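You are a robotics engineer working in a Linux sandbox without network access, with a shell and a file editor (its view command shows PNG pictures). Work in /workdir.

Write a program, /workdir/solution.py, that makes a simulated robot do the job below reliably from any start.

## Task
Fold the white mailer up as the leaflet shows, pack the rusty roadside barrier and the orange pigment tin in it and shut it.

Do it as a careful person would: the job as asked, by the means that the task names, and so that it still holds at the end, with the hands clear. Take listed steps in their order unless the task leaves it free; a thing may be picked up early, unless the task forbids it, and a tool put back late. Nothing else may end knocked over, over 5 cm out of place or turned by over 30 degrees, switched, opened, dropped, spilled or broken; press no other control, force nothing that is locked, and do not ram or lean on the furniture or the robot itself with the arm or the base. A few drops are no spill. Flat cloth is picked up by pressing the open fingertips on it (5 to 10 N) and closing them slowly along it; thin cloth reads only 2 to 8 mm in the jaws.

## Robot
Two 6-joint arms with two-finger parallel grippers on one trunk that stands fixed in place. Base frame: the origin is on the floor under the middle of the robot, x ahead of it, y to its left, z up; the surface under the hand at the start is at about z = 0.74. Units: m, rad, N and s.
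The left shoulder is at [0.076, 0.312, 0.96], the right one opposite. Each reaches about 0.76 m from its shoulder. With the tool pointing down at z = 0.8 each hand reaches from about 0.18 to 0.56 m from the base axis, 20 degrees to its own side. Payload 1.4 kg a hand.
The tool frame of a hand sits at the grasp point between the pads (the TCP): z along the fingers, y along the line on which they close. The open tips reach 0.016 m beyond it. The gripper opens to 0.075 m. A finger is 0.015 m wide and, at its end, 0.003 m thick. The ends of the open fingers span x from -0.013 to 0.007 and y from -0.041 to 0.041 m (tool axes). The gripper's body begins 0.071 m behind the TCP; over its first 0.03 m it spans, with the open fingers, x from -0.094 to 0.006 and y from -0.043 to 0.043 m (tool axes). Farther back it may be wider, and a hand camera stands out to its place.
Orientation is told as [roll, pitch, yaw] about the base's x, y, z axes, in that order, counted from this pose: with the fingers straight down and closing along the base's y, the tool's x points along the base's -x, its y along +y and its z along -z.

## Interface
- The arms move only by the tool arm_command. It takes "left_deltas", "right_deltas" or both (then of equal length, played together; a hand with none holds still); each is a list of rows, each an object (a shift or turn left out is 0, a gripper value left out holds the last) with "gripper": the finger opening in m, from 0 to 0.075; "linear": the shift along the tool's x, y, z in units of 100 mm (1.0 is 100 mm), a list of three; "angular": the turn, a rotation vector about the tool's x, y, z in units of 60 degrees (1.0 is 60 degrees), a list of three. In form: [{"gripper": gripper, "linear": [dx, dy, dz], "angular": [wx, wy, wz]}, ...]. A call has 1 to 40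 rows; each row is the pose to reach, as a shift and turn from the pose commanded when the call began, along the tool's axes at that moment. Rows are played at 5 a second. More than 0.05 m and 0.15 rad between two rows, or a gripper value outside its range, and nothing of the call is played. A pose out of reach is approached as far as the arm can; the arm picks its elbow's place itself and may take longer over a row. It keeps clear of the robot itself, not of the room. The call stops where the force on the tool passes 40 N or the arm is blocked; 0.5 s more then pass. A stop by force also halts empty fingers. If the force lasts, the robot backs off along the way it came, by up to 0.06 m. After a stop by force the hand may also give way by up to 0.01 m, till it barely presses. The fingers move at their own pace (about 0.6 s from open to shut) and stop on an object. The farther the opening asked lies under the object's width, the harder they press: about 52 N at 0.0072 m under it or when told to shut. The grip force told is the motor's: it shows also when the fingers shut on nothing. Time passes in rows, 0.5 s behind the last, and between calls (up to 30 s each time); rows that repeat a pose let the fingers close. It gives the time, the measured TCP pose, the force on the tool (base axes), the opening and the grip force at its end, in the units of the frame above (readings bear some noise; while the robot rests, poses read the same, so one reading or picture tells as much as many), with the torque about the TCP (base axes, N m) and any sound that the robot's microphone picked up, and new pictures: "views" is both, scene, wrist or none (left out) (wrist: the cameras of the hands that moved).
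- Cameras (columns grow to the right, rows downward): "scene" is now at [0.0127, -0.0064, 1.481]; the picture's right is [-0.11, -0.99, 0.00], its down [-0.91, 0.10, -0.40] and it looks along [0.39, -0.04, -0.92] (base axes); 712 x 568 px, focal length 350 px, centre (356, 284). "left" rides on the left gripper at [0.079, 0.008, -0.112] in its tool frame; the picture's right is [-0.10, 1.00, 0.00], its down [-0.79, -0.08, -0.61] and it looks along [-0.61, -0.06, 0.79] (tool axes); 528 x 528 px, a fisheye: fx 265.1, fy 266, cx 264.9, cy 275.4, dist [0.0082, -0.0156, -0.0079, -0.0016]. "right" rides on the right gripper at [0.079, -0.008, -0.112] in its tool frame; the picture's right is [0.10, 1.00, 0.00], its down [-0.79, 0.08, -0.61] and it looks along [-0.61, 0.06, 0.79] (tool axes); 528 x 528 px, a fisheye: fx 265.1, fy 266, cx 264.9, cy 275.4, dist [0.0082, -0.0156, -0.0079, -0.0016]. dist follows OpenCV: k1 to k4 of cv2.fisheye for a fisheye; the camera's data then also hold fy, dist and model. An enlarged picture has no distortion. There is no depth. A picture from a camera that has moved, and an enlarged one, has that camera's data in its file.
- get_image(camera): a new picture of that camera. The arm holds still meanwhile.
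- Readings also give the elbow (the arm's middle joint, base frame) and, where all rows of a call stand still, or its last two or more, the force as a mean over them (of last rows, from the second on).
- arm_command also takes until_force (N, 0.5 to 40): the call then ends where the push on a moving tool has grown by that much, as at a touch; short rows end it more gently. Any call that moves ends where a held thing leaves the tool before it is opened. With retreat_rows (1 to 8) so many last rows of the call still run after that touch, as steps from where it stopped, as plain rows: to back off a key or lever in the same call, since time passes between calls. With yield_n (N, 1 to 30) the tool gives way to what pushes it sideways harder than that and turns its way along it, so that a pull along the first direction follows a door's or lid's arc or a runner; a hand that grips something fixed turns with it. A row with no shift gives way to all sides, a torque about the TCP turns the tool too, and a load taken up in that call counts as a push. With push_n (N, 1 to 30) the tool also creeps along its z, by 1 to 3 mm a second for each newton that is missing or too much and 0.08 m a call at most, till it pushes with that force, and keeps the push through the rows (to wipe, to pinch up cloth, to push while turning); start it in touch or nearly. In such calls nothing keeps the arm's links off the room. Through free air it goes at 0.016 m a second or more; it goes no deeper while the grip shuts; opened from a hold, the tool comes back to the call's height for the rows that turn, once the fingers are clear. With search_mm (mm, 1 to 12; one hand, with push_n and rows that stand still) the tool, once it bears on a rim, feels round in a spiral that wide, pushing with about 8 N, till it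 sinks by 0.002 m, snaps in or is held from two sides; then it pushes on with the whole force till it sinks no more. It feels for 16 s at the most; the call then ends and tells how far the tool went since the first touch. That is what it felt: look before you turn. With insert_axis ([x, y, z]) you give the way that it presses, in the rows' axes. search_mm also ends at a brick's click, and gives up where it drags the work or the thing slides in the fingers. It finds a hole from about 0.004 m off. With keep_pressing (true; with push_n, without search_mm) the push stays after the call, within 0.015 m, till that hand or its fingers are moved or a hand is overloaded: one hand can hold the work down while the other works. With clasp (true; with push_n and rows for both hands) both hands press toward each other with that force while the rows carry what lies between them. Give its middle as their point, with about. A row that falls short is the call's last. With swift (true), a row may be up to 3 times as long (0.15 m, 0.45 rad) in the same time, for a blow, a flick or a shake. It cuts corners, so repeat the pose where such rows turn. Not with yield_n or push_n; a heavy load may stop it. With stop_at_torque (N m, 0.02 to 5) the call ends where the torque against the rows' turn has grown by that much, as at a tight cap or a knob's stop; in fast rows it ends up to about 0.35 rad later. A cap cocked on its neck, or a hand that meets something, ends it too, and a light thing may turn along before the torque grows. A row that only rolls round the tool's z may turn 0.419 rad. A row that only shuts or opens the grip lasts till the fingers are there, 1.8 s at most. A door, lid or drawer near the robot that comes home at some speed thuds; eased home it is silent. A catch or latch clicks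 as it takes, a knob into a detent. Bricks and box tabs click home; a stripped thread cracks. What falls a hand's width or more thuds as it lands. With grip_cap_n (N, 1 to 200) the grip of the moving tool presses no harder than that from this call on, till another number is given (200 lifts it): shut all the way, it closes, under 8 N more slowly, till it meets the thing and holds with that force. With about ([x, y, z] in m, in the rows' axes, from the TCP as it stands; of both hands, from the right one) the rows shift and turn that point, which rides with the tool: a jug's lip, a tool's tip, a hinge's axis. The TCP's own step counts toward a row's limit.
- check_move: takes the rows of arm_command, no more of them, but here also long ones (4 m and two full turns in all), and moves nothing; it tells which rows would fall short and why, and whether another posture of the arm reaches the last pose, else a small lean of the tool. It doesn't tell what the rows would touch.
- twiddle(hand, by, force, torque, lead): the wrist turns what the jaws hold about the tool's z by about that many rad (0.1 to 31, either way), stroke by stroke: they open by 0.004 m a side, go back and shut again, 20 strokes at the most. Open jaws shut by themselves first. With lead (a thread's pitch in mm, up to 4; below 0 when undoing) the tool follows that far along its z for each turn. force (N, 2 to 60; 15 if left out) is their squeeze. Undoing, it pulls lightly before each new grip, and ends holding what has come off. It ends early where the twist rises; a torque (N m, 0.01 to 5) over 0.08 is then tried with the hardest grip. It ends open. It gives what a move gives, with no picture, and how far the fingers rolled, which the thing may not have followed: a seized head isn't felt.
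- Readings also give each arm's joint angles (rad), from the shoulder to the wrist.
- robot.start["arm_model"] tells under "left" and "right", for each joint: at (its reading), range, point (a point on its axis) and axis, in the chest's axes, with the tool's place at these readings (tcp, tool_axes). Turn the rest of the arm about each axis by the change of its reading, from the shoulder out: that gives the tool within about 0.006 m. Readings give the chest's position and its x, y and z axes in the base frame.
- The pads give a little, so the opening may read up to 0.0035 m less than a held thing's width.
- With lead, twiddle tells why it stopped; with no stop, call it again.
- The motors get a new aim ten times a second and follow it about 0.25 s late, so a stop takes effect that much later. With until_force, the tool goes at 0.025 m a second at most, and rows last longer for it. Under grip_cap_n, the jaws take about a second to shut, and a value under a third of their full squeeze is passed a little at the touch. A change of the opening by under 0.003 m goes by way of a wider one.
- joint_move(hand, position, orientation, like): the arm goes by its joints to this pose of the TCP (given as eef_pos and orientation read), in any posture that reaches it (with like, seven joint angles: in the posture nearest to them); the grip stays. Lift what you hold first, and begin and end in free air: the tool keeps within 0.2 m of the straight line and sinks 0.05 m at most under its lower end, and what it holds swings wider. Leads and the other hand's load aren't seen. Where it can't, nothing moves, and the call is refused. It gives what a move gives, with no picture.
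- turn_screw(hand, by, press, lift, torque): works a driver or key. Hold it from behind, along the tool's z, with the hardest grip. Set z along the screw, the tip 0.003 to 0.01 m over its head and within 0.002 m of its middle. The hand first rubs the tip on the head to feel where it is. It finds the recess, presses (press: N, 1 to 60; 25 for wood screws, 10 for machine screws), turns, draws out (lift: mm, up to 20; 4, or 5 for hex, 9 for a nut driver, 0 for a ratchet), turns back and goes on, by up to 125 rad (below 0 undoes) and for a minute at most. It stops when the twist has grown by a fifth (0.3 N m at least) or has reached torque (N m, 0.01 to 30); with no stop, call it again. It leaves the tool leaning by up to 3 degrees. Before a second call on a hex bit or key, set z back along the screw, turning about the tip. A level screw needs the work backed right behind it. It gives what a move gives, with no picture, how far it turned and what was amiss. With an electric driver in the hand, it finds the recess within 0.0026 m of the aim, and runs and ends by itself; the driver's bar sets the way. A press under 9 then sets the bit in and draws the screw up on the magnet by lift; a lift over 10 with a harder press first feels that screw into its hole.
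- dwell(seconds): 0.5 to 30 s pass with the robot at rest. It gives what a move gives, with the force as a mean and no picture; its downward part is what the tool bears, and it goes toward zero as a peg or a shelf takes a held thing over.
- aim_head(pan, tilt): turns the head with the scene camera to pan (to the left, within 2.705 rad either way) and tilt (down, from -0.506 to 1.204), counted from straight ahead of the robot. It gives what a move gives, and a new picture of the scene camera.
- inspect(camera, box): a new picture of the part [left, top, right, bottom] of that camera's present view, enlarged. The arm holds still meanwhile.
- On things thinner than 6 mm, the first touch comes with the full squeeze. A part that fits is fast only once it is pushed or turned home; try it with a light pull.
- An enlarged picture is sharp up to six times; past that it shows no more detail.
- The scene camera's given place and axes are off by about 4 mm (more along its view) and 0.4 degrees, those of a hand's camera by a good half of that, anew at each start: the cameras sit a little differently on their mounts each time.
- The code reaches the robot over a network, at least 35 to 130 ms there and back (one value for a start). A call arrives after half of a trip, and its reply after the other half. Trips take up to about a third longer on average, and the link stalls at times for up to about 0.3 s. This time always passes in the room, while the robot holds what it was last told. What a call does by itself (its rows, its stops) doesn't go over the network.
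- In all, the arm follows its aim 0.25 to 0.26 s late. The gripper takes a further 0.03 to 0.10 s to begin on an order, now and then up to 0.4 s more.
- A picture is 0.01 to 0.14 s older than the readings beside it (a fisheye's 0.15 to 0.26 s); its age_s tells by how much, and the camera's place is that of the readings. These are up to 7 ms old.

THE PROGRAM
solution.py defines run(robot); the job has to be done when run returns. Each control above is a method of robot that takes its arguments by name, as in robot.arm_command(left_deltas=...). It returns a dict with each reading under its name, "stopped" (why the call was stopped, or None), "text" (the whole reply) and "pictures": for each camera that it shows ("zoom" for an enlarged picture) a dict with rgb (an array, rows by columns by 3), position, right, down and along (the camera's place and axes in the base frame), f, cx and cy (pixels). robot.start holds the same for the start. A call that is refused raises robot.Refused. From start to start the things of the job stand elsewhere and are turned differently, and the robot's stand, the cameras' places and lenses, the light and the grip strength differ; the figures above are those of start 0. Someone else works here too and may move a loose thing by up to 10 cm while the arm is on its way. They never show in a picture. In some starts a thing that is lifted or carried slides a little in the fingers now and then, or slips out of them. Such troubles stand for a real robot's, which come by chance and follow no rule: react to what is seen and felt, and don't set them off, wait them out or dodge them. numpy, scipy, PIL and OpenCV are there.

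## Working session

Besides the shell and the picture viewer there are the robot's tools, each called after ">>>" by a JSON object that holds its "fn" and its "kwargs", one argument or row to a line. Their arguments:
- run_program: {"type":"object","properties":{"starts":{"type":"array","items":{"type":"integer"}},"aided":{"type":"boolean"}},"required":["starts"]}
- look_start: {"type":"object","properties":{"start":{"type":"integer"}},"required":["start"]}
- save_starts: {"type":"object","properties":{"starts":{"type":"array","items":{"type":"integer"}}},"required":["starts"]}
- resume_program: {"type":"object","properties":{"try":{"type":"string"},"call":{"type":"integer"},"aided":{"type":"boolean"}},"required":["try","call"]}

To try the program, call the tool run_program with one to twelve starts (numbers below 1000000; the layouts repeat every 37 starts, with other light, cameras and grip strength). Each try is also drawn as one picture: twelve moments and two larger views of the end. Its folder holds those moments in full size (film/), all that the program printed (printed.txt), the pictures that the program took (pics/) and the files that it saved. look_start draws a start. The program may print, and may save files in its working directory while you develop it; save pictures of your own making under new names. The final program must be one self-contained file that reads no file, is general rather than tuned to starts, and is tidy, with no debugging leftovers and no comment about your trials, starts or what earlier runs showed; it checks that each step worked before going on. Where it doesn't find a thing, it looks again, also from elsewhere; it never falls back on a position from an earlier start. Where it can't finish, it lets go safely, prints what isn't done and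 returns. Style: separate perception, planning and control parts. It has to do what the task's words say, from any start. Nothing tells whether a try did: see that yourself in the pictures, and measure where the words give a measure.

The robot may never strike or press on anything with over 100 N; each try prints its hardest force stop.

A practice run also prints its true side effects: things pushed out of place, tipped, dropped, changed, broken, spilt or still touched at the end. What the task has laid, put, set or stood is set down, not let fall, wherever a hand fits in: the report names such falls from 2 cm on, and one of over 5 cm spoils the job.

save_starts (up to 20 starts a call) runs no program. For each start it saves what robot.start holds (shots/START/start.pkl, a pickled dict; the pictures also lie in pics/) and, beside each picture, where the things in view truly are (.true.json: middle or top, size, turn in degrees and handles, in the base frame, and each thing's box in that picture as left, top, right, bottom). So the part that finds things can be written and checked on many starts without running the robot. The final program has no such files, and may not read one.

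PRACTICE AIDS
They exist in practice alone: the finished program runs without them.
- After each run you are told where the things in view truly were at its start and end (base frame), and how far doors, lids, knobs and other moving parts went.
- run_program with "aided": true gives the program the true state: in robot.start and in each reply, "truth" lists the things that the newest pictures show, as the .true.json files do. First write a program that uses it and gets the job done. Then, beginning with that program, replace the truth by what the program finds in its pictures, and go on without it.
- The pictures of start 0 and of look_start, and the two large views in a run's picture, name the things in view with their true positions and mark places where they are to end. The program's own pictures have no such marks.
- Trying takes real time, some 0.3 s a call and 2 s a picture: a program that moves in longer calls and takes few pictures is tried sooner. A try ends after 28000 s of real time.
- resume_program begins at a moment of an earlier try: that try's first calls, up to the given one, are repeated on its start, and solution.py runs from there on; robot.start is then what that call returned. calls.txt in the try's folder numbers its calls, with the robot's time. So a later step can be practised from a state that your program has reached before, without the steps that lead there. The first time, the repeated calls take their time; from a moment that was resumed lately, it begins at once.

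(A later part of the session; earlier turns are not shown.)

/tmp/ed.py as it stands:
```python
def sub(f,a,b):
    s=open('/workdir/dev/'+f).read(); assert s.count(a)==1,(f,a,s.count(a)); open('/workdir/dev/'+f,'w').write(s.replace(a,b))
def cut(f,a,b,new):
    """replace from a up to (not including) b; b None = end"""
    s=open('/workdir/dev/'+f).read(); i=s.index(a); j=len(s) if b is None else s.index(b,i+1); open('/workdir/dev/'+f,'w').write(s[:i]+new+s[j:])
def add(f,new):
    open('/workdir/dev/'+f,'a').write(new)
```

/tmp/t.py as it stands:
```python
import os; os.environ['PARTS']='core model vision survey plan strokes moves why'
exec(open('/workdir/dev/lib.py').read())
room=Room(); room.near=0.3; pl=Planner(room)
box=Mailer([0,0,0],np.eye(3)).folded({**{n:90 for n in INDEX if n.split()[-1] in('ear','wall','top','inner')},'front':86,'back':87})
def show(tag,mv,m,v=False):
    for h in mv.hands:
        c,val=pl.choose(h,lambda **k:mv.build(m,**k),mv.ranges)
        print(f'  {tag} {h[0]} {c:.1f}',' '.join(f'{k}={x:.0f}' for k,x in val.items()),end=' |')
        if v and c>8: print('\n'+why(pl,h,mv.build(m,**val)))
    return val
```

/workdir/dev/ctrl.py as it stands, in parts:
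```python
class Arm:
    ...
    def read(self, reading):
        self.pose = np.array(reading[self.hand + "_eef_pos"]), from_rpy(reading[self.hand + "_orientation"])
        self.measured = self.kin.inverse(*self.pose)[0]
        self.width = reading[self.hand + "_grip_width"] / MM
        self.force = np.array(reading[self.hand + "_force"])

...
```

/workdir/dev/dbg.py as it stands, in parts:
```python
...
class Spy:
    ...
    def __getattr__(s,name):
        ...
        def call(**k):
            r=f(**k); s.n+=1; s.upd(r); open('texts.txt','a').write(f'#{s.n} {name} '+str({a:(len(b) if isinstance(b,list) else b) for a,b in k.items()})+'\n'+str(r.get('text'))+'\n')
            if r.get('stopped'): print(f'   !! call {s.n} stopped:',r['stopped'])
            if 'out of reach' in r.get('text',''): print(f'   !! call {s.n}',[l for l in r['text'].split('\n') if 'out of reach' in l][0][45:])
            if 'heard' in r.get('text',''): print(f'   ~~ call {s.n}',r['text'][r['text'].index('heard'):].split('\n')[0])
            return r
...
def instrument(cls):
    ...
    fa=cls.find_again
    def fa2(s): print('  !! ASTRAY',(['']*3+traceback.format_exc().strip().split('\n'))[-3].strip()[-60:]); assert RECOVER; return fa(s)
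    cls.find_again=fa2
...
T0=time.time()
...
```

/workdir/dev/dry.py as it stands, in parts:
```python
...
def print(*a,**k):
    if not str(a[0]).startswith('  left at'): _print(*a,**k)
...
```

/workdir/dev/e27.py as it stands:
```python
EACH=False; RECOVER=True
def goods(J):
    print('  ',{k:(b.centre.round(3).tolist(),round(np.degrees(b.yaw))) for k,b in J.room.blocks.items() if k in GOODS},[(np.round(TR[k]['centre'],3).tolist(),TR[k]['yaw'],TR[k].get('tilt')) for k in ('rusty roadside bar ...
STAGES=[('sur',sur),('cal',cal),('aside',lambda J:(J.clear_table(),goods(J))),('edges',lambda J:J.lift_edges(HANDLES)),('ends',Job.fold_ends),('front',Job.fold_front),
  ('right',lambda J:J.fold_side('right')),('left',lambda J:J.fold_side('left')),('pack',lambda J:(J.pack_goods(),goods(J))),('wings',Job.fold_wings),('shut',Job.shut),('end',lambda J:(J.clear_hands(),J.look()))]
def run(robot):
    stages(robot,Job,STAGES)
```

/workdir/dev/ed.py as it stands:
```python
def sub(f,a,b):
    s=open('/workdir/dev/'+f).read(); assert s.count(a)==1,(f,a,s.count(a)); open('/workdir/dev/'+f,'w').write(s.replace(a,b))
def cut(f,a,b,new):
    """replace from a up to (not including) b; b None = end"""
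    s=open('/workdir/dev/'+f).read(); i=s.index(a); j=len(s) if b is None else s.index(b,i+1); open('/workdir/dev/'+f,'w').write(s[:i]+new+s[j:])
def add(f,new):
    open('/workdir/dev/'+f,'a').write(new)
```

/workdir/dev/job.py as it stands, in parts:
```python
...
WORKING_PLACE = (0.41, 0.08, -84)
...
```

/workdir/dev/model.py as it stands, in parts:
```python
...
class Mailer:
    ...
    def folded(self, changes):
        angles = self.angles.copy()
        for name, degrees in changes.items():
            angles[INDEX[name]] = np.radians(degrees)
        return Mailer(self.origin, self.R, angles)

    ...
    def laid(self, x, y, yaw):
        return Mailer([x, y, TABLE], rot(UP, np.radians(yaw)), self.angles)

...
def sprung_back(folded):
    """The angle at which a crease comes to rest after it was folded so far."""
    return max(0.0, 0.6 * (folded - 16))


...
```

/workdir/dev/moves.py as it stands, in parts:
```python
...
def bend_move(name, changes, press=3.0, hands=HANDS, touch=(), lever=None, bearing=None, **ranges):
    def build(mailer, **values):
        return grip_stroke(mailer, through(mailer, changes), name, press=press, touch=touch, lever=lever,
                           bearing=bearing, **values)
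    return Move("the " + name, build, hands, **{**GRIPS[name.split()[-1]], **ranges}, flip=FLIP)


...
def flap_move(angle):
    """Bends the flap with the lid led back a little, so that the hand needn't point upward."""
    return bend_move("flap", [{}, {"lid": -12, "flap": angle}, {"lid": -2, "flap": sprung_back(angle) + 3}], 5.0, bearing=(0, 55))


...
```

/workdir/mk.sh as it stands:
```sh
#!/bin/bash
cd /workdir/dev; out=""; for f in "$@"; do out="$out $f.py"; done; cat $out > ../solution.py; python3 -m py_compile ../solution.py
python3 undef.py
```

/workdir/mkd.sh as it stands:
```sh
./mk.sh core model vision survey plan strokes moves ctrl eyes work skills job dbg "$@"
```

```bash
cd /workdir; cat dev/vision.py; sed -n 80,120p dev/dbg.py
```

```text
class View:
    """One picture with its camera."""

    def __init__(self, picture):
        self.rgb = np.asarray(picture["rgb"])
        self.position = np.array(picture["position"], float)
        u, _, vt = np.linalg.svd(np.column_stack([picture[k] for k in ("right", "down", "along")]))
        self.R = u @ vt
        self.focal = np.array([picture["f"], picture.get("fy", picture["f"])])
        self.centre = np.array([picture["cx"], picture["cy"]])
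        self.dist = picture["dist"] if picture.get("model") == "fisheye" else None
        smooth = cv2.GaussianBlur(self.rgb.astype(np.float32), (0, 0), 0.7) + 12
        self.tones = np.dstack([smooth[..., 2], np.log(smooth[..., 2] / smooth[..., 0])])
        self.blocked = np.zeros(self.rgb.shape[:2], bool)
        self.spread = np.r_[[0.004] * 3, [0.007] * 3]
        self.hub = self.position.copy()

    def bend(self, angle):
        return angle * (1 + sum(k * angle ** (2 * i + 2) for i, k in enumerate(self.dist)))

    def project(self, points):
        c = (points - self.position) @ self.R
        if self.dist is None:
            return self.centre + self.focal * c[..., :2] / np.maximum(c[..., 2:], 1e-4)
        r = np.maximum(np.linalg.norm(c[..., :2], axis=-1, keepdims=True), 1e-9)
        return self.centre + self.focal * c[..., :2] / r * self.bend(np.minimum(np.arctan2(r, c[..., 2:]), 1.45))

    def rays(self, pixels):
        d = (np.asarray(pixels, float) - self.centre) / self.focal
        if self.dist is not None:
            r = np.maximum(np.linalg.norm(d, axis=-1, keepdims=True), 1e-9)
            table = np.linspace(0, 1.3, 200)
            d = d / r * np.tan(np.interp(r, self.bend(table), table))
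        return np.concatenate([d, np.ones_like(d[..., :1])], -1) @ self.R.T

    def on_plane(self, pixels, z):
        d = self.rays(pixels)
        return self.position + d * (z - self.position[2]) / d[..., 2:]

    def sample(self, image, pixels):
        pixels = pixels.astype(np.float32)
        return cv2.remap(image, pixels[..., 0], pixels[..., 1], cv2.INTER_LINEAR, borderMode=cv2.BORDER_REPLICATE)

    def sees(self, pixels):
        i = np.round(pixels).astype(int)
        ok = ((i >= 2) & (i < np.array(self.rgb.shape[1::-1]) - 2)).all(-1)
        ok[ok] = ~self.blocked[i[ok][:, 1], i[ok][:, 0]]
        return ok

    def nudge(self, step):
        turn = cv2.Rodrigues(step[3:])[0]
        self.position = self.hub + step[:3] + turn @ (self.position - self.hub)
        self.hub = self.hub + step[:3]
        self.R = turn @ self.R


def edge_samples():
    """Points along all cut edges and folds: their panel, place, direction, way out of the card, and if it is cut."""
    rows = []
    for i, p in enumerate(PANELS):
        for cut in p.cuts:
            for a, b in zip(cut[:-1], cut[1:]):
                length = np.linalg.norm(b - a)
                if length < 0.005:
                    continue
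                along = (b - a) / length
                out = np.array([along[1], -along[0]])
                if p.holds(((a + b) / 2 + out * 0.0015)[None])[0]:
                    out = -out
                count = int(round(length / 0.004))
                rows += [(i, *(a + (b - a) * (k + 0.5) / count), 0, *along, 0, *out, 0, 1) for k in range(count)]
        if p.parent:
            half = np.ptp(p.outline @ p.axis[:2]) / 2
            for owner, out in ((i, -p.outward), (INDEX[p.parent], p.outward)):
                rows += [(owner, *(p.pivot + p.axis * d + out * CARD / 2), *p.axis, *out, 0)
                         for d in np.arange(0.006 - half, half - 0.005, 0.006)]
    rows = np.array(rows)
    return rows[:, 0].astype(int), rows[:, 1:4], rows[:, 4:7], rows[:, 7:10], rows[:, 10] > 0


EDGES = edge_samples()


def card_along(frames, eye, points, skip):
    """Whether a panel lies in front of each point, and whether one lies behind it."""
    before, behind = np.zeros((2, len(points)), bool)
    distance = np.linalg.norm(points - eye, axis=1)
    for i, (p, (R, t)) in enumerate(zip(PANELS, frames)):
        e, d = (eye - t) @ R, (points - eye) @ R / distance[:, None]
        slope = np.where(np.abs(d[:, 2]) < 1e-6, 1e-6, d[:, 2])
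        for face in (-CARD / 2, CARD / 2):
            reach = (face - e[2]) / slope
            hit = (reach > 0) & (skip != i) & p.holds(e[:2] + d[:, :2] * np.clip(reach, 0, 3)[:, None])
            before |= hit & (reach < distance - 0.001)
            behind |= hit & (reach >= distance - 0.001)
    return before, behind


def outline_in(view, frames, counted=None):
    """The rims of the white faces that this view shows against something darker."""
    panel, place, along, out, cut = EDGES if counted is None else (v[counted[EDGES[0]]] for v in EDGES)
    R, t = (np.array(v)[panel] for v in zip(*frames))
    place, along, out = (np.einsum("nij,nj->ni", R, v) for v in (place, along, out))
    place = place + t
    sight = view.position - place
    sight /= np.linalg.norm(sight, axis=1, keepdims=True)
    facing = np.sum(R[:, :, 2] * sight, 1)
    place = place + R[:, :, 2] * np.sign(facing)[:, None] * CARD / 2
    pixel = view.project(place)
    tangent = view.project(place + along * 0.001) - pixel
    normal = tangent[:, ::-1] * [1, -1] / np.maximum(np.linalg.norm(tangent, axis=1, keepdims=True), 1e-9)
    face_width = np.sum((view.project(place + out * 0.001) - pixel) * normal, 1)
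    cut_width = np.sum((view.project(place - R[:, :, 2] * np.sign(facing)[:, None] * CARD) - pixel) * normal, 1)
    edge_on = cut & (np.abs(facing) <= 0.1) & (np.sum(sight * out, 1) > 0.3) & (np.abs(cut_width) > 1.5)
    sense = np.sign(np.where(edge_on, cut_width, face_width))
    normal, cut_width = normal * sense[:, None], cut_width * sense
    before, behind = card_along(frames, view.position, place + out * 0.002, panel)
    hidden = card_along(frames, view.position, place - out * 0.002, panel)[0]
    ok = view.sees(pixel) & ~before & ~hidden & (~behind | (cut & (cut_width > 1.0))) & ((np.abs(facing) > 0.1) | edge_on)
    ok &= (sight @ view.R[:, 2] < -0.3) & (np.linalg.norm(tangent, axis=1) > 0.15)
    return panel[ok], place[ok], pixel[ok], normal[ok]


def find_edges(view, pixel, normal, reach):
    """How far along each normal the picture steps from white to darker or browner, and whether it does."""
    steps = np.arange(-reach - 2, reach + 2.1, 1.0)
    line = pixel[:, None] + normal[:, None] * steps[:, None]
    bright, neutral = np.moveaxis(view.sample(view.tones, line), -1, 0)
    drop = np.maximum((bright[:, :-2] - bright[:, 2:]) / bright.max(1, keepdims=True),
                      0.7 * (neutral[:, :-2] - neutral[:, 2:]))
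    drop[~view.sees(line[:, 1:-1] + 2 * normal[:, None]) | ~view.sees(line[:, 1:-1] - 2 * normal[:, None])] = 0
    peak = (drop[:, 1:-1] >= drop[:, :-2]) & (drop[:, 1:-1] >= drop[:, 2:])
    score = np.where(peak, np.minimum(drop[:, 1:-1], 0.22), 0) * np.exp(-0.5 * (steps[2:-2] / reach) ** 2)
    best = score.argmax(1) + 1
    a, b, c = (drop[np.arange(len(best)), best + k] for k in (-1, 0, 1))
    offset = steps[best + 1] + np.clip(0.5 * (a - c) / np.minimum(a - 2 * b + c, -1e-6), -0.5, 0.5)
    return offset, b > 0.08


def agreement(mailer, views, counted):
    """By how many points the edges found where the counted panels should show outweigh those missed."""
    total = 0.0
    for view in views:
        panel, _, pixel, normal = outline_in(view, mailer.frames, counted)
        if len(panel):
            offset, found = find_edges(view, pixel, normal, 4)
            total += np.sum(found * np.exp(-0.5 * (offset / 2.5) ** 2) - 0.3)
    return total


def fit_mailer(mailer, views, pose_spread, angle_spread, counted=None, reaches=(30, 20, 12, 8, 5, 3, 3)):
    """Moves the mailer, its creases and the cameras, each within its spread, till the outlines agree.

    Gives the mailer, and for each panel how many points of its edges agree and how many should show.
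    """
    count = 6 + len(PANELS)
    spread = np.concatenate([pose_spread, angle_spread] + [v.spread for v in views]) + 1e-7
    moved = np.zeros(len(spread))
    for reach in reaches:
        hinges = np.array([R @ p.pivot + t for p, (R, t) in zip(PANELS, mailer.frames)])
        axes = np.array([R @ p.axis for p, (R, t) in zip(PANELS, mailer.frames)])
        rows, offsets, owners, expected = [], [], [], np.zeros(len(PANELS))
        for k, view in enumerate(views):
            panel, place, pixel, normal = outline_in(view, mailer.frames, counted)
            if not len(panel):
                continue
            expected += np.bincount(panel, minlength=len(PANELS))
            offset, found = find_edges(view, pixel, normal, reach)
            panel, place, pixel, normal, offset = (v[found] for v in (panel, place, pixel, normal, offset))
            pull = np.stack([np.sum((view.project(place + d * 1e-4) - pixel) * normal, 1) for d in np.eye(3)], 1) * 1e4
            J = np.zeros((len(panel), len(spread)))
            J[:, :6] = np.hstack([pull, np.cross(place - mailer.origin, pull)])
            J[:, 6:count] = np.sum(np.cross(axes, place[:, None] - hinges) * pull[:, None], 2) * CARRIED_BY[panel]
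            J[:, count + 6 * k:count + 6 * k + 6] = -np.hstack([pull, np.cross(place - view.hub, pull)])
            rows.append(J * spread)
            offsets.append(offset)
            owners.append(panel)
        if not rows:
            return mailer, expected, expected
        J, offset, panel = np.vstack(rows), np.concatenate(offsets), np.concatenate(owners)
        step = np.zeros(len(spread))
        noise = 1.0 + reach / 3
        for scale in reach * np.array([1.0, 0.5, 0.3, 0.2, 0.2]):
            weight = 1 / (1 + ((offset - J @ step) / scale) ** 2) / noise ** 2
            step = np.linalg.solve(J.T @ (J * weight[:, None]) + np.eye(len(spread)), J.T @ (weight * offset) - moved)
        moved += step
        miss = np.abs(offset - J @ step)
        step = step * spread
        mailer = Mailer(mailer.origin + step[:3], cv2.Rodrigues(step[3:6])[0] @ mailer.R, mailer.angles + step[6:count])
        for k, view in enumerate(views):
            view.nudge(step[count + 6 * k:count + 6 * k + 6])
    return mailer, np.bincount(panel[miss < 1.5], minlength=len(PANELS)), expected


def find_fingertip(view, guess):
    """The pixel of a dark fingertip's end before a bright ground."""
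    fine = 6
    grid = np.stack(np.meshgrid(np.arange(-20, 20, 1 / fine), np.arange(-16, 24, 1 / fine)), -1)
    patch = view.sample(view.rgb[..., 0].astype(np.float32), guess + grid)
    level = (np.percentile(patch, 3) + np.median(patch[:10 * fine])) / 2
    labels = cv2.connectedComponents((patch < level).astype(np.uint8))[1]
    if not labels[-1].any():
        return None
    rows, columns = np.nonzero(labels == np.bincount(labels[-1][labels[-1] > 0]).argmax())
    end = rows < rows.min() + 4 * fine
    if rows.min() == 0 or not 10 < end.sum() / fine ** 2 < 36:
        return None
    return guess + [columns[end].mean() / fine - 20, rows.min() / fine - 16]


def mount_error(view, p, R, opening):
    """How far a hand camera sits from its given place, in tool axes, by where it sees the fingertips."""
    tips = p + np.array([[0.0056, s * (opening / 2 + 0.00185), 0.016] for s in (-1, 1)]) @ R.T
    guess = view.project(tips)
    seen = [find_fingertip(view, g) for g in guess]
    if any(s is None for s in seen):
        return None
    shift = np.zeros(3)
    for _ in range(3):
        now = view.project(tips - R @ shift)
        J = np.stack([(view.project(tips - R @ (shift + d * 1e-4)) - now).ravel() for d in np.eye(3)], 1) * 1e4
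        miss = (np.array(seen) - now).ravel()
        shift += np.linalg.lstsq(J, miss, rcond=None)[0]
    return shift - [0, 0, 0.0025] if np.abs(miss).max() < 1.2 and np.linalg.norm(shift) < 0.015 else None
    r=J.hands.robot; rep=J.hands.reply; J.hands.robot=J.eyes.robot=None; J.hands.reply={k:v for k,v in rep.items() if k!='pictures'}
    pickle.dump((J,SPY.n,dict(TR)),open(f'cp_{name}.pkl','wb')); J.hands.robot=J.eyes.robot=r
    print(f'== {name} call {SPY.n} t={SPY.t:.0f} real={time.time()-T0:.0f}')
T0=time.time()
def begin(robot,cls):
    """new job, or the one of /workdir/resume.txt when resumed"""
    global SPY
    if robot.start.get('time',0)>0.5:
        path=open('/workdir/resume.txt').read().strip(); J,n,tr=pickle.load(open(path,'rb'))
        SPY=Spy(robot,n); TR.update(tr); SPY.fresh={k:0 for k in TR}; J.hands.robot=J.eyes.robot=SPY; J.__class__=cls; J.__dict__.setdefault('unsure',{}); J.hands.__dict__.setdefault('clicks',0)
        return J,path.split('cp_')[-1][:-4]
    SPY=Spy(robot); return cls(SPY),None
def stages(robot,cls,todo,until=None):
    register(); instrument(cls); J,done=begin(robot,cls); globals()['JJ']=J; names=[n for n,_ in todo]
    try:
        for n,f in todo[names.index(done)+1 if done else 0:]:
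            print('>>',n); f(J); checkpoint(J,n)
            if n==until: break
    except Exception: print(traceback.format_exc()[-900:])
def register():
    import types
    m=types.ModuleType('sol'); sys.modules['sol']=m; mine=Mailer.__module__
    for k,v in list(globals().items()):
        if isinstance(v,type) and v.__module__==mine: v.__module__='sol'; setattr(m,k,v)
def cal(J):
    s=J.calibrate(); print(len(s),'sights',[(h,np.degrees(J.eyes.errors[h][:6]).round(1),(J.eyes.errors[h][6:9]*1000).round(1)) for h in HANDS],J.eyes.head_error*1000)
    J.look()
def sur(J):
    J.survey(); r=J.room; print(np.round([r.near,r.far,r.right,r.left],3),est_line(J.mailer),{k:(b.centre.round(3).tolist(),round(np.degrees(b.yaw))) for k,b in J.room.blocks.items()})
EACH=False; RECOVER=True
```

```bash
sleep 420; cd /workdir; for f in /tmp/d?.txt /tmp/d??.txt; do [ -s $f ] && [ $f -nt solution.py ] && cut -c1-700 $f; done
```

```text
#0 table [ 0.31 -0.44  0.46]  @445,142,-52
 aside: barrier:R0 tin:R2 [2s cpu, 40s]
 edges: ^front:L0 ^front:L0 ^Linner:L1 ^Linner:L1 ^Rinner:R4 ^Rinner:R4 ^Lback ear:L6 ^Lback ear:L6 ^Rback ear:L8 ^Rback ear:L8 [26s cpu, 276s]
 ends: >(0.36,0.19,-88) Linner:L0 Lback ear:L1 Rback ear:L3 Lback ear:L4 Lback ear:L1 [41s cpu, 357s]
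 front: >(0.41,0.08,-84) Linner:L0 floor:R2 front wall:L0 Lfront ear:L0 Rfront ear:R5 [54s cpu, 465s]
 right: floor:L6 Rinner:R1 Lback ear:L0 Rroll:R0 [63s cpu, 556s]
 left: Rwall:R4 Linner:L3 Lroll:L0 [87s cpu, 618s]
 pack: >(0.38,0.00,-90) front:L0 barrier:R2 tin:R2 [99s cpu, 696s]
 wings: Lwing:L0 Rwing:R0 front:R0 Lwing:L0 front:L0 Rwing:R0 [107s cpu, 803s]
 shut: 
#2 table [ 0.27 -0.48  0.42]  @426,180,-42
 aside: tin:R0 [1s cpu, 27s]
 edges: ^front:L0 ^front:L0 ^Linner:L3 ^Linner:L1 ^Rback ear:L3 ^Rback ear:L3 ^Lback ear:L5 ^Lback ear:L5 ^Rinner:R8 ^Rinner:R8 [30s cpu, 258s]
 ends: >(0.36,0.15,-88) Linner:L0 Lback ear:L1 Rback ear:L4 Lback ear:L7 Lback ear:L0 [46s cpu, 342s]
 front: >(0.41,0.08,-84) Linner:L0 floor:R1 front wall:L0 Lfront ear:L0 Rfront ear:R5 [61s cpu, 449s]
 right: floor:L7 Rinner:R1 Lback ear:L0 Rroll:R0 [72s cpu, 540s]
 left: Rwall:R3 Linner:L4 Lroll:L0 [95s cpu, 601s]
 pack: >(0.37,0.00,-90) front:L0 barrier:R2 tin:R2 [104s cpu, 676s]
 wings: Lwing:L0 Rwing:R0 front:R0 Lwing:L0 front:L0 Rwing:R0 [113s cpu, 781s]
 shut: flap:L138   !! STUCK no hand can get at the flap
  !! again
>(0.35,-0.00,-97) front:L0 flap:L158   !! STUCK no hand can get at the flap
  !! again
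>(0.36,0.04,-90) front:L0 flap:R133   !! STUCK no hand can get at the flap
  !! again
>(0.36,0.00,-78) front:L0 flap:L129   !! STUCK no hand can get at the flap
  !! again
>(0.39,0.02,-90) front:L0   !! STUCK the flap doesn't stay bent
  !! again
>(0.37,0.00,-90) front:L0 flap:L138   !! STUCK no hand can get at the flap
  !! again
>(0.35,-0.00,-97) front:L0 flap:L159   !! STUCK no hand can get at the flap
  !! again
>(0.36,0.04,-90) front:L0 >(0.37,0.06,-94) front:L0 flap:R11 back wall:R0 flap:L0 lid:L0 [305s cpu, 1051s]
 end: [305s cpu, 1056s]
#7 table [ 0.2  -0.28  0.57]  @291,370,-86
 aside: barrier:R0 tin:R0 [2s cpu, 43s]
 edges: ^Rinner:L0 ^Rinner:L0 ^Rback ear:L0 ^Rback ear:L0 ^Lback ear:L0 ^Lback ear:L0 >(0.36,0.32,-87) Rinner:L0 ^front:L0 ^front:L0 ^Linner:L3 ^Linner:L1 [29s cpu, 250s]
 ends: Lback ear:L0 Rback ear:L4 Rback ear:L7 Lback ear:L2 [36s cpu, 311s]
 front: >(0.38,0.08,-93) Linner:L0 floor:R1 front wall:L0 Lfront ear:L0 Rfront ear:L1 [50s cpu, 417s]
 right: floor:L8 Rinner:R1 Lback ear:L0 Rroll:R0 [61s cpu, 500s]
 left: front:R5 Linner:L6 Lroll:L0 [93s cpu, 565s]
 pack: >(0.37,0.00,-90) front:L0 barrier:R2 tin:R4 [99s cpu, 637s]
 wings: Lwing:L0 Rwing:R0 front:R0 Lwing:L0 front:L0 Rwing:R0 [108s cpu, 743s]
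 shut: flap:R138   !! STUCK no hand can get at the flap
  !! again
>(0.35,-0.00,-97) front:L0 flap:R158   !! STUCK no hand can get at the flap
  !! again
>(0.36,0.04,-90) front:L0 flap:R133   !! STUCK no hand can get at the flap
  !! again
>(0.36,0.00,-78) front:L0 flap:L129   !! STUCK no hand can get at the flap
  !! again
>(0.39,0.02,-90) front:L0   !! STUCK the flap doesn't stay bent
  !! again
>(0.37,0.00,-90) front:L0 flap:L138   !! STUCK no hand can get at the flap
  !! again
>(0.35,-0.00,-97) front:L0 flap:L159   !! STUCK no hand can get at the flap
  !! again
>(0.36,0.04,-90) front:L0 flap:R135   !! STUCK no hand can get at the flap
  !! again
>(0.36,0.00,-78) front:L0 flap:L129   !! STUCK no hand can get at the flap
  !! again
>(0.39,0.02,-90) front:L0   !! STUCK the flap doesn't stay bent
  !! again
>(0.35,-0.00,-97) front:L0 flap:L158   !! STUCK no hand can get at the flap
  !! again
>(0.37,0.00,-90) front:L0 flap:L139   !! STUCK no hand can get at the flap
  !! again
>(0.36,0.04,-90) front:L0 flap:R133   !! STUCK no hand can get at the flap
  !! again
>(0.36,0.00,-78) front:L0 
```

```bash
cd /workdir; pkill -f dev/dry.py; sleep 1; pkill -f dev/dry.py; kill %1 2>/dev/null; ps aux | grep -c "dry.py"; cat > /tmp/q.py <<'EOF'
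exec(open('/tmp/t.py').read())
m=box.folded({'left wing':92,'right wing':92})
for lid in (-12,-16,-20):
  for x,y,w in ((.35,0,-90),(.37,0,-90),(.385,0,-90),(.40,0,-90),(.37,.06,-94)):
    mv=bend_move("flap", [{}, {"lid": lid, "flap": 110}, {"lid": -2, "flap": sprung_back(110) + 3}], 5.0, bearing=(0, 55))
    print(lid,x,y,end=' '); show('',mv,m.laid(x,y,w),lid==-12 and x==.37 and y==0); print()
EOF
OMP_NUM_THREADS=1 python3 /tmp/q.py; grep -n "flap" runs/059_start2/log.txt | cut -c1-200 | head -20
```

```text
4
-12 0.35 0    l 138.9 along=55 out=28 pitch=41 flip=-0 |   r 141.2 along=-55 out=28 pitch=-23 flip=-0 |
-12 0.37 0    l 121.7 along=55 out=28 pitch=32 flip=-0 |
reach: J4=93, far-0.02, far0.01, far0.02
lead: far0.02, ., ., ., ., ., ., ., ., J4=-92, ., ., ., ., .
leave: ., ., .
   r 121.0 along=-55 out=29 pitch=-33 flip=0 |
reach: J4=92, far-0.01, far0.02, far0.04
lead: far0.04, ., ., ., ., ., ., ., ., J4=-92, ., ., ., ., .
leave: ., ., .

-12 0.385 0    l 119.3 along=55 out=32 pitch=37 flip=-1 |   r 119.2 along=-53 out=32 pitch=-36 flip=1 |
-12 0.4 0    l 118.3 along=46 out=30 pitch=39 flip=-0 |   r 119.3 along=-46 out=34 pitch=-39 flip=1 |
-12 0.37 0.06    l 154.1 along=55 out=28 pitch=28 flip=-1 |   r 8.5 along=-42 out=32 pitch=-40 flip=1 |
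-16 0.35 0    l 13.4 along=53 out=28 pitch=32 flip=-0 |   r 13.0 along=-55 out=28 pitch=-34 flip=1 |
-16 0.37 0    l 9.3 along=47 out=29 pitch=35 flip=-1 |   r 9.5 along=-55 out=34 pitch=-37 flip=1 |
-16 0.385 0    l 9.7 along=46 out=35 pitch=40 flip=-1 |   r 9.4 along=-41 out=30 pitch=-39 flip=1 |
-16 0.4 0    l 8.8 along=38 out=32 pitch=43 flip=-0 |   r 8.4 along=-38 out=29 pitch=-43 flip=0 |
-16 0.37 0.06    l 126.9 along=55 out=34 pitch=31 flip=-0 |   r 3.3 along=-40 out=33 pitch=-44 flip=1 |
-20 0.35 0    l 3.3 along=44 out=31 pitch=35 flip=-1 |   r 3.1 along=-49 out=28 pitch=-36 flip=0 |
-20 0.37 0    l 3.4 along=38 out=29 pitch=39 flip=-0 |   r 3.4 along=-41 out=32 pitch=-40 flip=0 |
-20 0.385 0    l 3.4 along=34 out=29 pitch=44 flip=-0 |   r 3.1 along=-36 out=29 pitch=-43 flip=1 |
-20 0.4 0    l 3.0 along=32 out=30 pitch=47 flip=-0 |   r 3.2 along=-38 out=34 pitch=-48 flip=0 |
-20 0.37 0.06    l 10.0 along=55 out=35 pitch=35 flip=-0 |   r 1.4 along=-28 out=29 pitch=-45 flip=1 |
1:>> flap2
2:  plan(1) the flap L 0.0 along=-0 out=38 pitch=1 flip=-0
3:  [555] look 281/340 front=87 back=87 lid=-5 flap=46 Lfe=90 Lbe=90 Lwall=89 Ltop=90 Linner=90 Lwing=91 Rfe=90 Rbe=90 Rwall=90 Rtop=90 Rinner=90 Rwing=91 @384,1,-89 | true: lid=1 flap=42 Rtop=78 Rinn
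4:  [557] gripped L tip[-1, 60, 212] err[-1, 3, -3] w=1.9 F[-1, -1, 1] | front=88 back=84 flap=43 Lfe=90 Lbe=90 Lwall=90 Ltop=87 Linner=92 Lwing=92 Rfe=90 Rbe=90 Rwall=90 Rtop=78 Rinner=102 Rwing=92 @
5:  [558] led L tip[-1, 66, 199] err[-1, 3, -1] w=1.9 F[1, 0, 6] | flap=73 @383,6,-89 z6 tilt5
6:  [559] led L tip[-1, 78, 182] err[-1, 3, 3] w=1.9 F[-1, -1, 7] | lid=2 flap=103 @382,7,-89 z12 tilt11
7:  [560] led L tip[-1, 62, 198] err[0, 4, -1] w=2.2 F[-1, 1, 3] | flap=76 @379,6,-89 z7 tilt6
8:  [561] led L tip[-2, 53, 208] err[-1, 3, -1] w=1.9 F[-4, -2, 0] | flap=57 @383,6,-89
9:  [564] look 219/269 front=87 back=87 lid=-6 flap=63 Lfe=90 Lbe=90 Lwall=90 Ltop=90 Linner=90 Lwing=91 Rfe=90 Rbe=90 Rwall=90 Rtop=90 Rinner=90 Rwing=93 @384,3,-90 | true: lid=1 flap=51 Rtop=78 Rinn
10:== flap2 call 564 t=1227 real=40
13:  [567] look 210/391 front=86 back=87 lid=-5 flap=57 Lfe=90 Lbe=90 Lwall=89 Ltop=90 Linner=90 Lwing=91 Rfe=90 Rbe=90 Rwall=90 Rtop=90 Rinner=90 Rwing=91 @385,3,-89 | true: lid=1 flap=51 Rtop=78 Rin
14:  [568] pinned L tip[-1, 113, 35] err[-3, 3, -1] w=74.5 F[1, 8, -1] | flap=51 @381,6,-88
15:  plan(1) the flap R 0.4 along=-1 tilt=25 lean=15 flip=-1
16:  [571] look 350/394 front=86 back=87 flap=52 Lfe=90 Lbe=90 Lwall=90 Ltop=90 Linner=90 Lwing=91 Rfe=90 Rbe=90 Rwall=90 Rtop=90 Rinner=90 Rwing=91 @383,1,-89 | true: lid=1 Rtop=78 Rinner=102 381,5,-
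17:  [573] steer R tip[-9, 68, 229] err[-2, 1, 3] w=59.9 F[-3, 3, 2] | flap=54 @381,5,-88
18:  [574] steer R tip[-9, 51, 205] err[-3, 2, 3] w=59.7 F[3, -6, 0] | lid=10 flap=74 @380,6,-88
19:  [575] steer R tip[-8, 50, 184] err[-2, 2, 4] w=59.9 F[2, -6, 2] | flap=96 @380,6,-88
20:  [576] steer R tip[-9, 34, 175] err[-2, 0, 3] w=44.0 F[3, -5, 2] | lid=15 flap=104 @380,6,-88
21:  [577] steer R tip[-9, 23, 162] err[-2, 4, 4] w=44.0 F[-5, 7, 5] | lid=19 flap=112 @380,6,-88
22:  [578] steer R tip[-9, 15, 152] err[-3, 9, 6] w=44.3 F[-6, 6, 5] | lid=25 flap=118 @380,6,-88
```

```bash
cd /workdir; pkill -f "dev/dry.py"; ps aux | grep "dry.py" | head -5; sed -i 's/{"lid": -12, "flap": angle}/{"lid": -19, "flap": angle}/' dev/moves.py; grep -n "flap" runs/05[02]_start2/log.txt | cut -c1-180 | head -20; for f in /tmp/d?.txt /tmp/d??.txt; do [ -s $f ] && [ $f -nt solution.py ] && echo $f; done
```

```text
agent    11046  0.0  0.0   7696  3220 ?        S    07:19   0:00 timeout 900 python3 dev/dry.py 12
agent    11048  0.0  0.0   7696  3212 ?        R    07:19   0:00 timeout 900 python3 dev/dry.py 14
agent    11073  0.0  0.0   4320  2676 ?        S    07:20   0:00 grep dry.py
runs/050_start2/log.txt:33:>> flap
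runs/050_start2/log.txt:34:  plan(2) the flap R 1.6 along=14 out=28 pitch=-50 flip=1
runs/050_start2/log.txt:37:  [493] led R tip[16, 62, 210] err[2, 1, 2] w=2.2 F[-1, 2, 4] | lid=4 flap=39 @418,19,-97 z2 tilt2
runs/050_start2/log.txt:38:  [494] led R tip[15, 54, 191] err[1, 3, 1] w=2.2 F[0, 0, 5] | flap=86 @420,20,-97 z3 tilt3
runs/050_start2/log.txt:39:  [495] led R tip[16, 63, 210] err[2, 3, 3] w=2.2 F[-1, 0, 0] | lid=1 flap=44 @420,20,-97 z1 tilt1
runs/050_start2/log.txt:40:  [498] look 251/317 front=86 back=86 flap=42 Lfe=90 Lbe=90 Lwall=90 Ltop=90 Linner=90 Lwing=47 Rfe=90 Rbe=90 Rwall=90 Rtop=90 Rinner=90 Rwing=42 @424,16
runs/050_start2/log.txt:41:== flap call 498 t=1099 real=181
runs/052_start2/log.txt:9:  [500] look 162/221 front=87 back=87 lid=-5 flap=4 Lfe=90 Lbe=90 Lwall=90 Ltop=90 Linner=90 Lwing=47 Rfe=90 Rbe=90 Rwall=90 Rtop=90 Rinner=90 Rwing=37 @3
runs/052_start2/log.txt:13:  [503] look 156/214 front=87 back=87 lid=-5 flap=4 Lfe=90 Lbe=90 Lwall=90 Ltop=90 Linner=90 Lwing=46 Rfe=90 Rbe=90 Rwall=90 Rtop=90 Rinner=90 Rwing=37 @
runs/052_start2/log.txt:39:>> flap
runs/052_start2/log.txt:40:  plan(1) the flap L 1.6 along=-4 out=28 pitch=50 flip=-0
runs/052_start2/log.txt:43:  [547] led L tip[-7, 64, 206] err[-2, 0, -2] w=2.2 F[1, 2, 5] | lid=5 flap=38 @380,7,-88 z3 tilt2
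runs/052_start2/log.txt:44:  [548] led L tip[-6, 57, 191] err[-2, 3, 1] w=1.9 F[0, 1, 6] | flap=85 @380,8,-89 z4 tilt4
runs/052_start2/log.txt:45:  [549] led L tip[-6, 65, 204] err[-2, 2, -3] w=1.9 F[-1, -2, 2] | lid=1 flap=44 @382,5,-88
runs/052_start2/log.txt:46:  [552] look 284/350 front=86 back=87 lid=-4 flap=44 Lfe=90 Lbe=90 Lwall=89 Ltop=90 Linner=90 Lwing=91 Rfe=90 Rbe=90 Rwall=90 Rtop=90 Rinner=90 Rwing=91 
runs/052_start2/log.txt:47:== flap call 552 t=1209 real=400
runs/052_start2/log.txt:49:  plan(1) the flap L 1.0 along=-4 pitch=16 lean=19 flip=1
runs/052_start2/log.txt:50:  [555] look 324/415 front=86 back=87 flap=41 Lfe=90 Lbe=90 Lwall=89 Ltop=90 Linner=90 Lwing=91 Rfe=90 Rbe=90 Rwall=90 Rtop=90 Rinner=90 Rwing=92 @385,2,
runs/052_start2/log.txt:51:  [557] close L tip[1, 71, 225] err[-1, 4, 0] w=35.9 F[4, 6, 3] | lid=3 flap=42 @382,5,-88
runs/052_start2/log.txt:52:  [558] close L tip[0, 42, 210] err[-1, 2, 1] w=40.0 F[6, 9, 4] | lid=8 flap=53 @360,4,-86
/tmp/d0.txt
/tmp/d2.txt
/tmp/d7.txt
/tmp/d12.txt
/tmp/d14.txt
```

```bash
cd /workdir; ./mkd.sh e27
sleep 240; for s in 12 14 16 17; do cut -c1-600 /tmp/d$s.txt | head -14; done
```

```text
#12 table [ 0.2  -0.49  0.41]  @371,-1,53
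 aside: tin:R0 [2s cpu, 25s]
 edges: ^front:R0 ^front:R0 ^Rback ear:L0 ^Rback ear:L0 ^Rinner:L0 ^Rinner:L0 ^Linner:R3 ^Linner:R3 >(0.36,0.14,-88) 
#14 table [ 0.2  -0.39  0.51]  @328,166,153
 aside: barrier:R0 tin:R0 [3s cpu, 41s]
 edges: ^front:L0 ^front:L0 ^Lback ear:L0 ^Lback ear:L0 ^Linner:L5 ^Linner:L5 >(0.36,0.24,-88) 
#16 table [ 0.16 -0.33  0.57]  @311,281,-60
 aside: barrier:R1 tin:R2 [2s cpu, 48s]
 edges: ^front:L0 ^front:L0 ^Lback ear:L0 ^Lback ear:L0 ^Rback ear:L0 ^Rback ear:L0 ^Rinner:L0 ^Rinner:L0 ^Linner:L10 >(0.36,0.30,-88) Rinner:L1 ^Linner:L0 [34s cpu, 262s]
 ends: Lback ear:L0 Rback ear:L4 Lback ear:L9 Lback ear:L1 [42s cpu, 322s]
 front: >(0.40,0.09,-91) Linner:L0 floor:R1 front wall:L0 Lfront ear:L0 Rfront ear:L2 [58s cpu, 428s]
 right: floor:L4 Rinner:R1 Lback ear:L0 Rroll:R0 [71s cpu, 511s]
 left: front:R4 Linner:L5 Lroll:L0 [114s cpu, 576s]
 pack: >(0.37,0.00,-90) front:L0 barrier:R8 tin:R2 [123s cpu, 649s]
 wings: Lwing:L0 Rwing:R0 front:R0 Lwing:L0 front:L0 Rwing:R0 [133s cpu, 758s]
 shut: flap:R139   !! STUCK no hand can get at the flap
  !! again
>(0.35,-0.00,-97) front:L0 flap:L158   !! STUCK no hand can get at the flap
  !! again
>(0.36,0.04,-90) front:L0 flap:R133   !! STUCK no hand can get at the flap
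#17 table [ 0.31 -0.39  0.51]  @458,187,-72
 aside: barrier:R0 [2s cpu, 25s]
 edges: ^Linner:L0 ^Linner:L0 ^Lback ear:L3 ^Lback ear:L3 ^Rinner:L6 ^Rinner:L6 ^front:L6 ^front:L5 ^Rback ear:L7 ^Rback ear:L7 [38s cpu, 240s]
 ends: Lback ear:L4 >(0.36,0.24,-88) Linner:L0 Rback ear:L3 Lback ear:L5 Lback ear:L0 [58s cpu, 318s]
 front: >(0.41,0.08,-84) Linner:L0 floor:R1 front wall:L0 Lfront ear:L0 Rfront ear:R5 [79s cpu, 428s]
 right: floor:L11 Rinner:R1 Lback ear:L0 Rroll:R0 [93s cpu, 520s]
 left: Rwall:R12 Linner:L3 Lroll:L0 [121s cpu, 581s]
 pack: >(0.38,0.00,-90) front:L0 barrier:R2 tin:R2 [129s cpu, 653s]
 wings: Lwing:L0 Rwing:R0 front:R0 Lwing:L0 front:L0 Rwing:R0 [138s cpu, 760s]
 shut: >(0.38,0.06,-94) front:L0 flap:R111   !! STUCK no hand can get at the flap
  !! again
>(0.38,0.00,-90) front:L0 flap:L133   !! STUCK no hand can get at the flap
  !! again
>(0.36,0.04,-90) front:L0 
```

```bash
cd /workdir; for j in /tmp/bash_jobs.$UID/*; do if [ -f $j/pid ] && grep -q . $j/pid; then :; fi; done; ps -eo pid,pgid,ppid,cmd | grep -E "dry.py|for s in" | grep -v grep | cut -c1-120
```

```text
11075 11075 10870 timeout 900 python3 dev/dry.py 16
11076 11076 10869 timeout 900 python3 dev/dry.py 17
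```

```bash
cd /workdir; kill 10869 10870; sleep 0.5; kill 11075 11076; sleep 1; ps -eo pid,cmd | grep "dry.py" | grep -v grep | wc -l
cat > dry.sh <<'EOF'
#!/bin/bash
# dry.sh starts... : two at a time
export OMP_NUM_THREADS=1; cd /workdir
printf '%s\n' "$@" | xargs -P2 -I{} sh -c 'timeout 400 python3 dev/dry.py {} > /tmp/d{}.txt 2>&1'
for s in "$@"; do cut -c1-500 /tmp/d$s.txt | head -16; done
EOF
chmod +x dry.sh; ./dry.sh 12 14 6 1
```

```text
0
#12 table [ 0.2  -0.49  0.41]  @371,-1,53
 aside: tin:R0 [1s cpu, 25s]
 edges: ^front:R0 ^front:R0 ^Rback ear:L0 ^Rback ear:L0 ^Rinner:L0 ^Rinner:L0 ^Linner:R3 ^Linner:R3 >(0.36,0.14,-88) front:R14 Rinner:R0 ^Lback ear:L0 ^Lback ear:L0 [63s cpu, 275s]
 ends: Lback ear:L1 Rback ear:L5 Lback ear:L4 Lback ear:L0 [71s cpu, 337s]
 front: >(0.41,0.08,-84) front:L1 floor:R1 front wall:L0 Lfront ear:L0 Rfront ear:R6 [83s cpu, 449s]
 right: floor:L8 Rinner:R1 Lback ear:L0 Rroll:R0 [94s cpu, 540s]
 left: Rwall:R7 Linner:L4 Lroll:L0 [109s cpu, 602s]
 pack: >(0.37,0.00,-90) front:L0 barrier:R3 tin:R2 [117s cpu, 677s]
 wings: Lwing:L0 Rwing:R0 front:R0 Lwing:L0 front:L0 Rwing:R0 [127s cpu, 784s]
 shut: flap:L7 back wall:R3 flap:L0 lid:L0 [135s cpu, 867s]
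 end: [135s cpu, 873s]
#14 table [ 0.2  -0.39  0.51]  @328,166,153
 aside: barrier:R0 tin:R0 [2s cpu, 41s]
 edges: ^front:L0 ^front:L0 ^Lback ear:L0 ^Lback ear:L0 ^Linner:L5 ^Linner:L5 >(0.36,0.24,-88) front:L12 Linner:L1 ^Rback ear:L0 ^Rback ear:L0 ^Rinner:L0 ^Rinner:L0 [56s cpu, 288s]
 ends: Lback ear:L0 Rback ear:L5 Lback ear:L6 Lback ear:L0 [62s cpu, 351s]
 front: >(0.41,0.08,-85) front:L1 floor:R1 front wall:L0 Lfront ear:L0 Rfront ear:L5 [73s cpu, 460s]
 right: floor:L5 Rinner:R1 Lback ear:L0 Rroll:R0 [82s cpu, 544s]
 left: Rwall:R8 Linner:L2 Lroll:L0 [90s cpu, 606s]
 pack: >(0.37,0.00,-90) front:L0 barrier:R2 tin:R2 [101s cpu, 682s]
 wings: Lwing:L0 Rwing:R0 front:R0 Lwing:L0 front:L0 Rwing:R0 [110s cpu, 788s]
 shut: flap:R7 back wall:R2 flap:L0 lid:L0 [117s cpu, 863s]
 end: [117s cpu, 869s]
#6 table [ 0.21 -0.37  0.52]  @451,191,10
 aside: barrier:R0 tin:R0 [2s cpu, 45s]
 edges: ^front:L0 ^front:L0 ^Linner:L1 ^Linner:L1 ^Rback ear:L1 ^Rback ear:L1 ^Lback ear:L5 ^Lback ear:L5 >(0.36,0.25,-88) Lback ear:L14 ^Rinner:L0 ^Rinner:L0 [40s cpu, 285s]
 ends: Lback ear:L0 Rback ear:L3 Lback ear:L5 Lback ear:L0 [49s cpu, 347s]
 front: >(0.41,0.08,-84) Linner:L0 floor:R1 front wall:L0 Lfront ear:L0 Rfront ear:R5 [65s cpu, 457s]
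 right: floor:L5 Rinner:R1 Lback ear:L0 Rroll:R0 [77s cpu, 548s]
 left: front:R7 Linner:L8 Lroll:L0 [116s cpu, 614s]
 pack: >(0.37,0.00,-90) front:L0 barrier:R3 tin:R2 [126s cpu, 686s]
 wings: Lwing:L0 Rwing:R0 front:R0 Lwing:L0 front:L0 Rwing:R0 [134s cpu, 792s]
 shut: flap:R7 back wall:R1 flap:L0 lid:L0 [142s cpu, 867s]
 end: [142s cpu, 873s]
#1 table [ 0.19 -0.33  0.56]  @375,286,-114
 aside: barrier:R0 tin:R0 [2s cpu, 37s]
 edges: ^Rinner:L0 ^Rinner:L0 ^Linner:L0 ^Linner:L0 ^Rback ear:L0 ^Rback ear:L0 ^Lback ear:L0 ^Lback ear:L0 ^front:L0 ^front:L0 [19s cpu, 240s]
 ends: Lback ear:L2 Rback ear:L3 Rback ear:L4 Rback ear:L1 [28s cpu, 303s]
 front: >(0.40,0.08,-87) Linner:L1 floor:R1 front wall:L0 Lfront ear:L0 Rfront ear:L3 [45s cpu, 411s]
 right: floor:L5 Rinner:R1 Lback ear:L0 Rroll:R0 [57s cpu, 495s]
 left: front:R6 Linner:L6 Lroll:L0 [110s cpu, 561s]
 pack: >(0.37,0.00,-90) front:L0 barrier:R2 tin:R2 [120s cpu, 639s]
 wings: Lwing:L0 Rwing:R0 front:R0 Lwing:L0 front:L0 Rwing:R0 [130s cpu, 745s]
 shut: flap:L7 back wall:R9 flap:L0 lid:L0 [140s cpu, 829s]
 end: [140s cpu, 835s]
```

```bash
cd /workdir; cat > /tmp/p.py <<'EOF'
from ed import *
sub('dbg.py',"            r=f(**k); s.n+=1;","            assert time.time()-T0<LIMIT,'time up'\n            r=f(**k); s.n+=1;")
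sub('dbg.py',"assert RECOVER; return fa(s)","ASTRAYS.append(1); assert len(ASTRAYS)<=RECOVER; return fa(s)")
sub('dbg.py',"EACH=False; RECOVER=True","EACH=False; RECOVER=6; ASTRAYS=[]; LIMIT=4500")
sub('e27.py',"EACH=False; RECOVER=True","EACH=False; RECOVER=5")
EOF
PYTHONPATH=dev python3 /tmp/p.py; ./mkd.sh e27; python3 -m py_compile solution.py; (for i in $(seq 1 200); do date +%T; ps -eo pcpu,rss,etimes,cmd --sort=-pcpu | head -12 | cut -c1-150; sleep 60; done > /tmp/top.log 2>&1 &)
```

```text
(no output)
```

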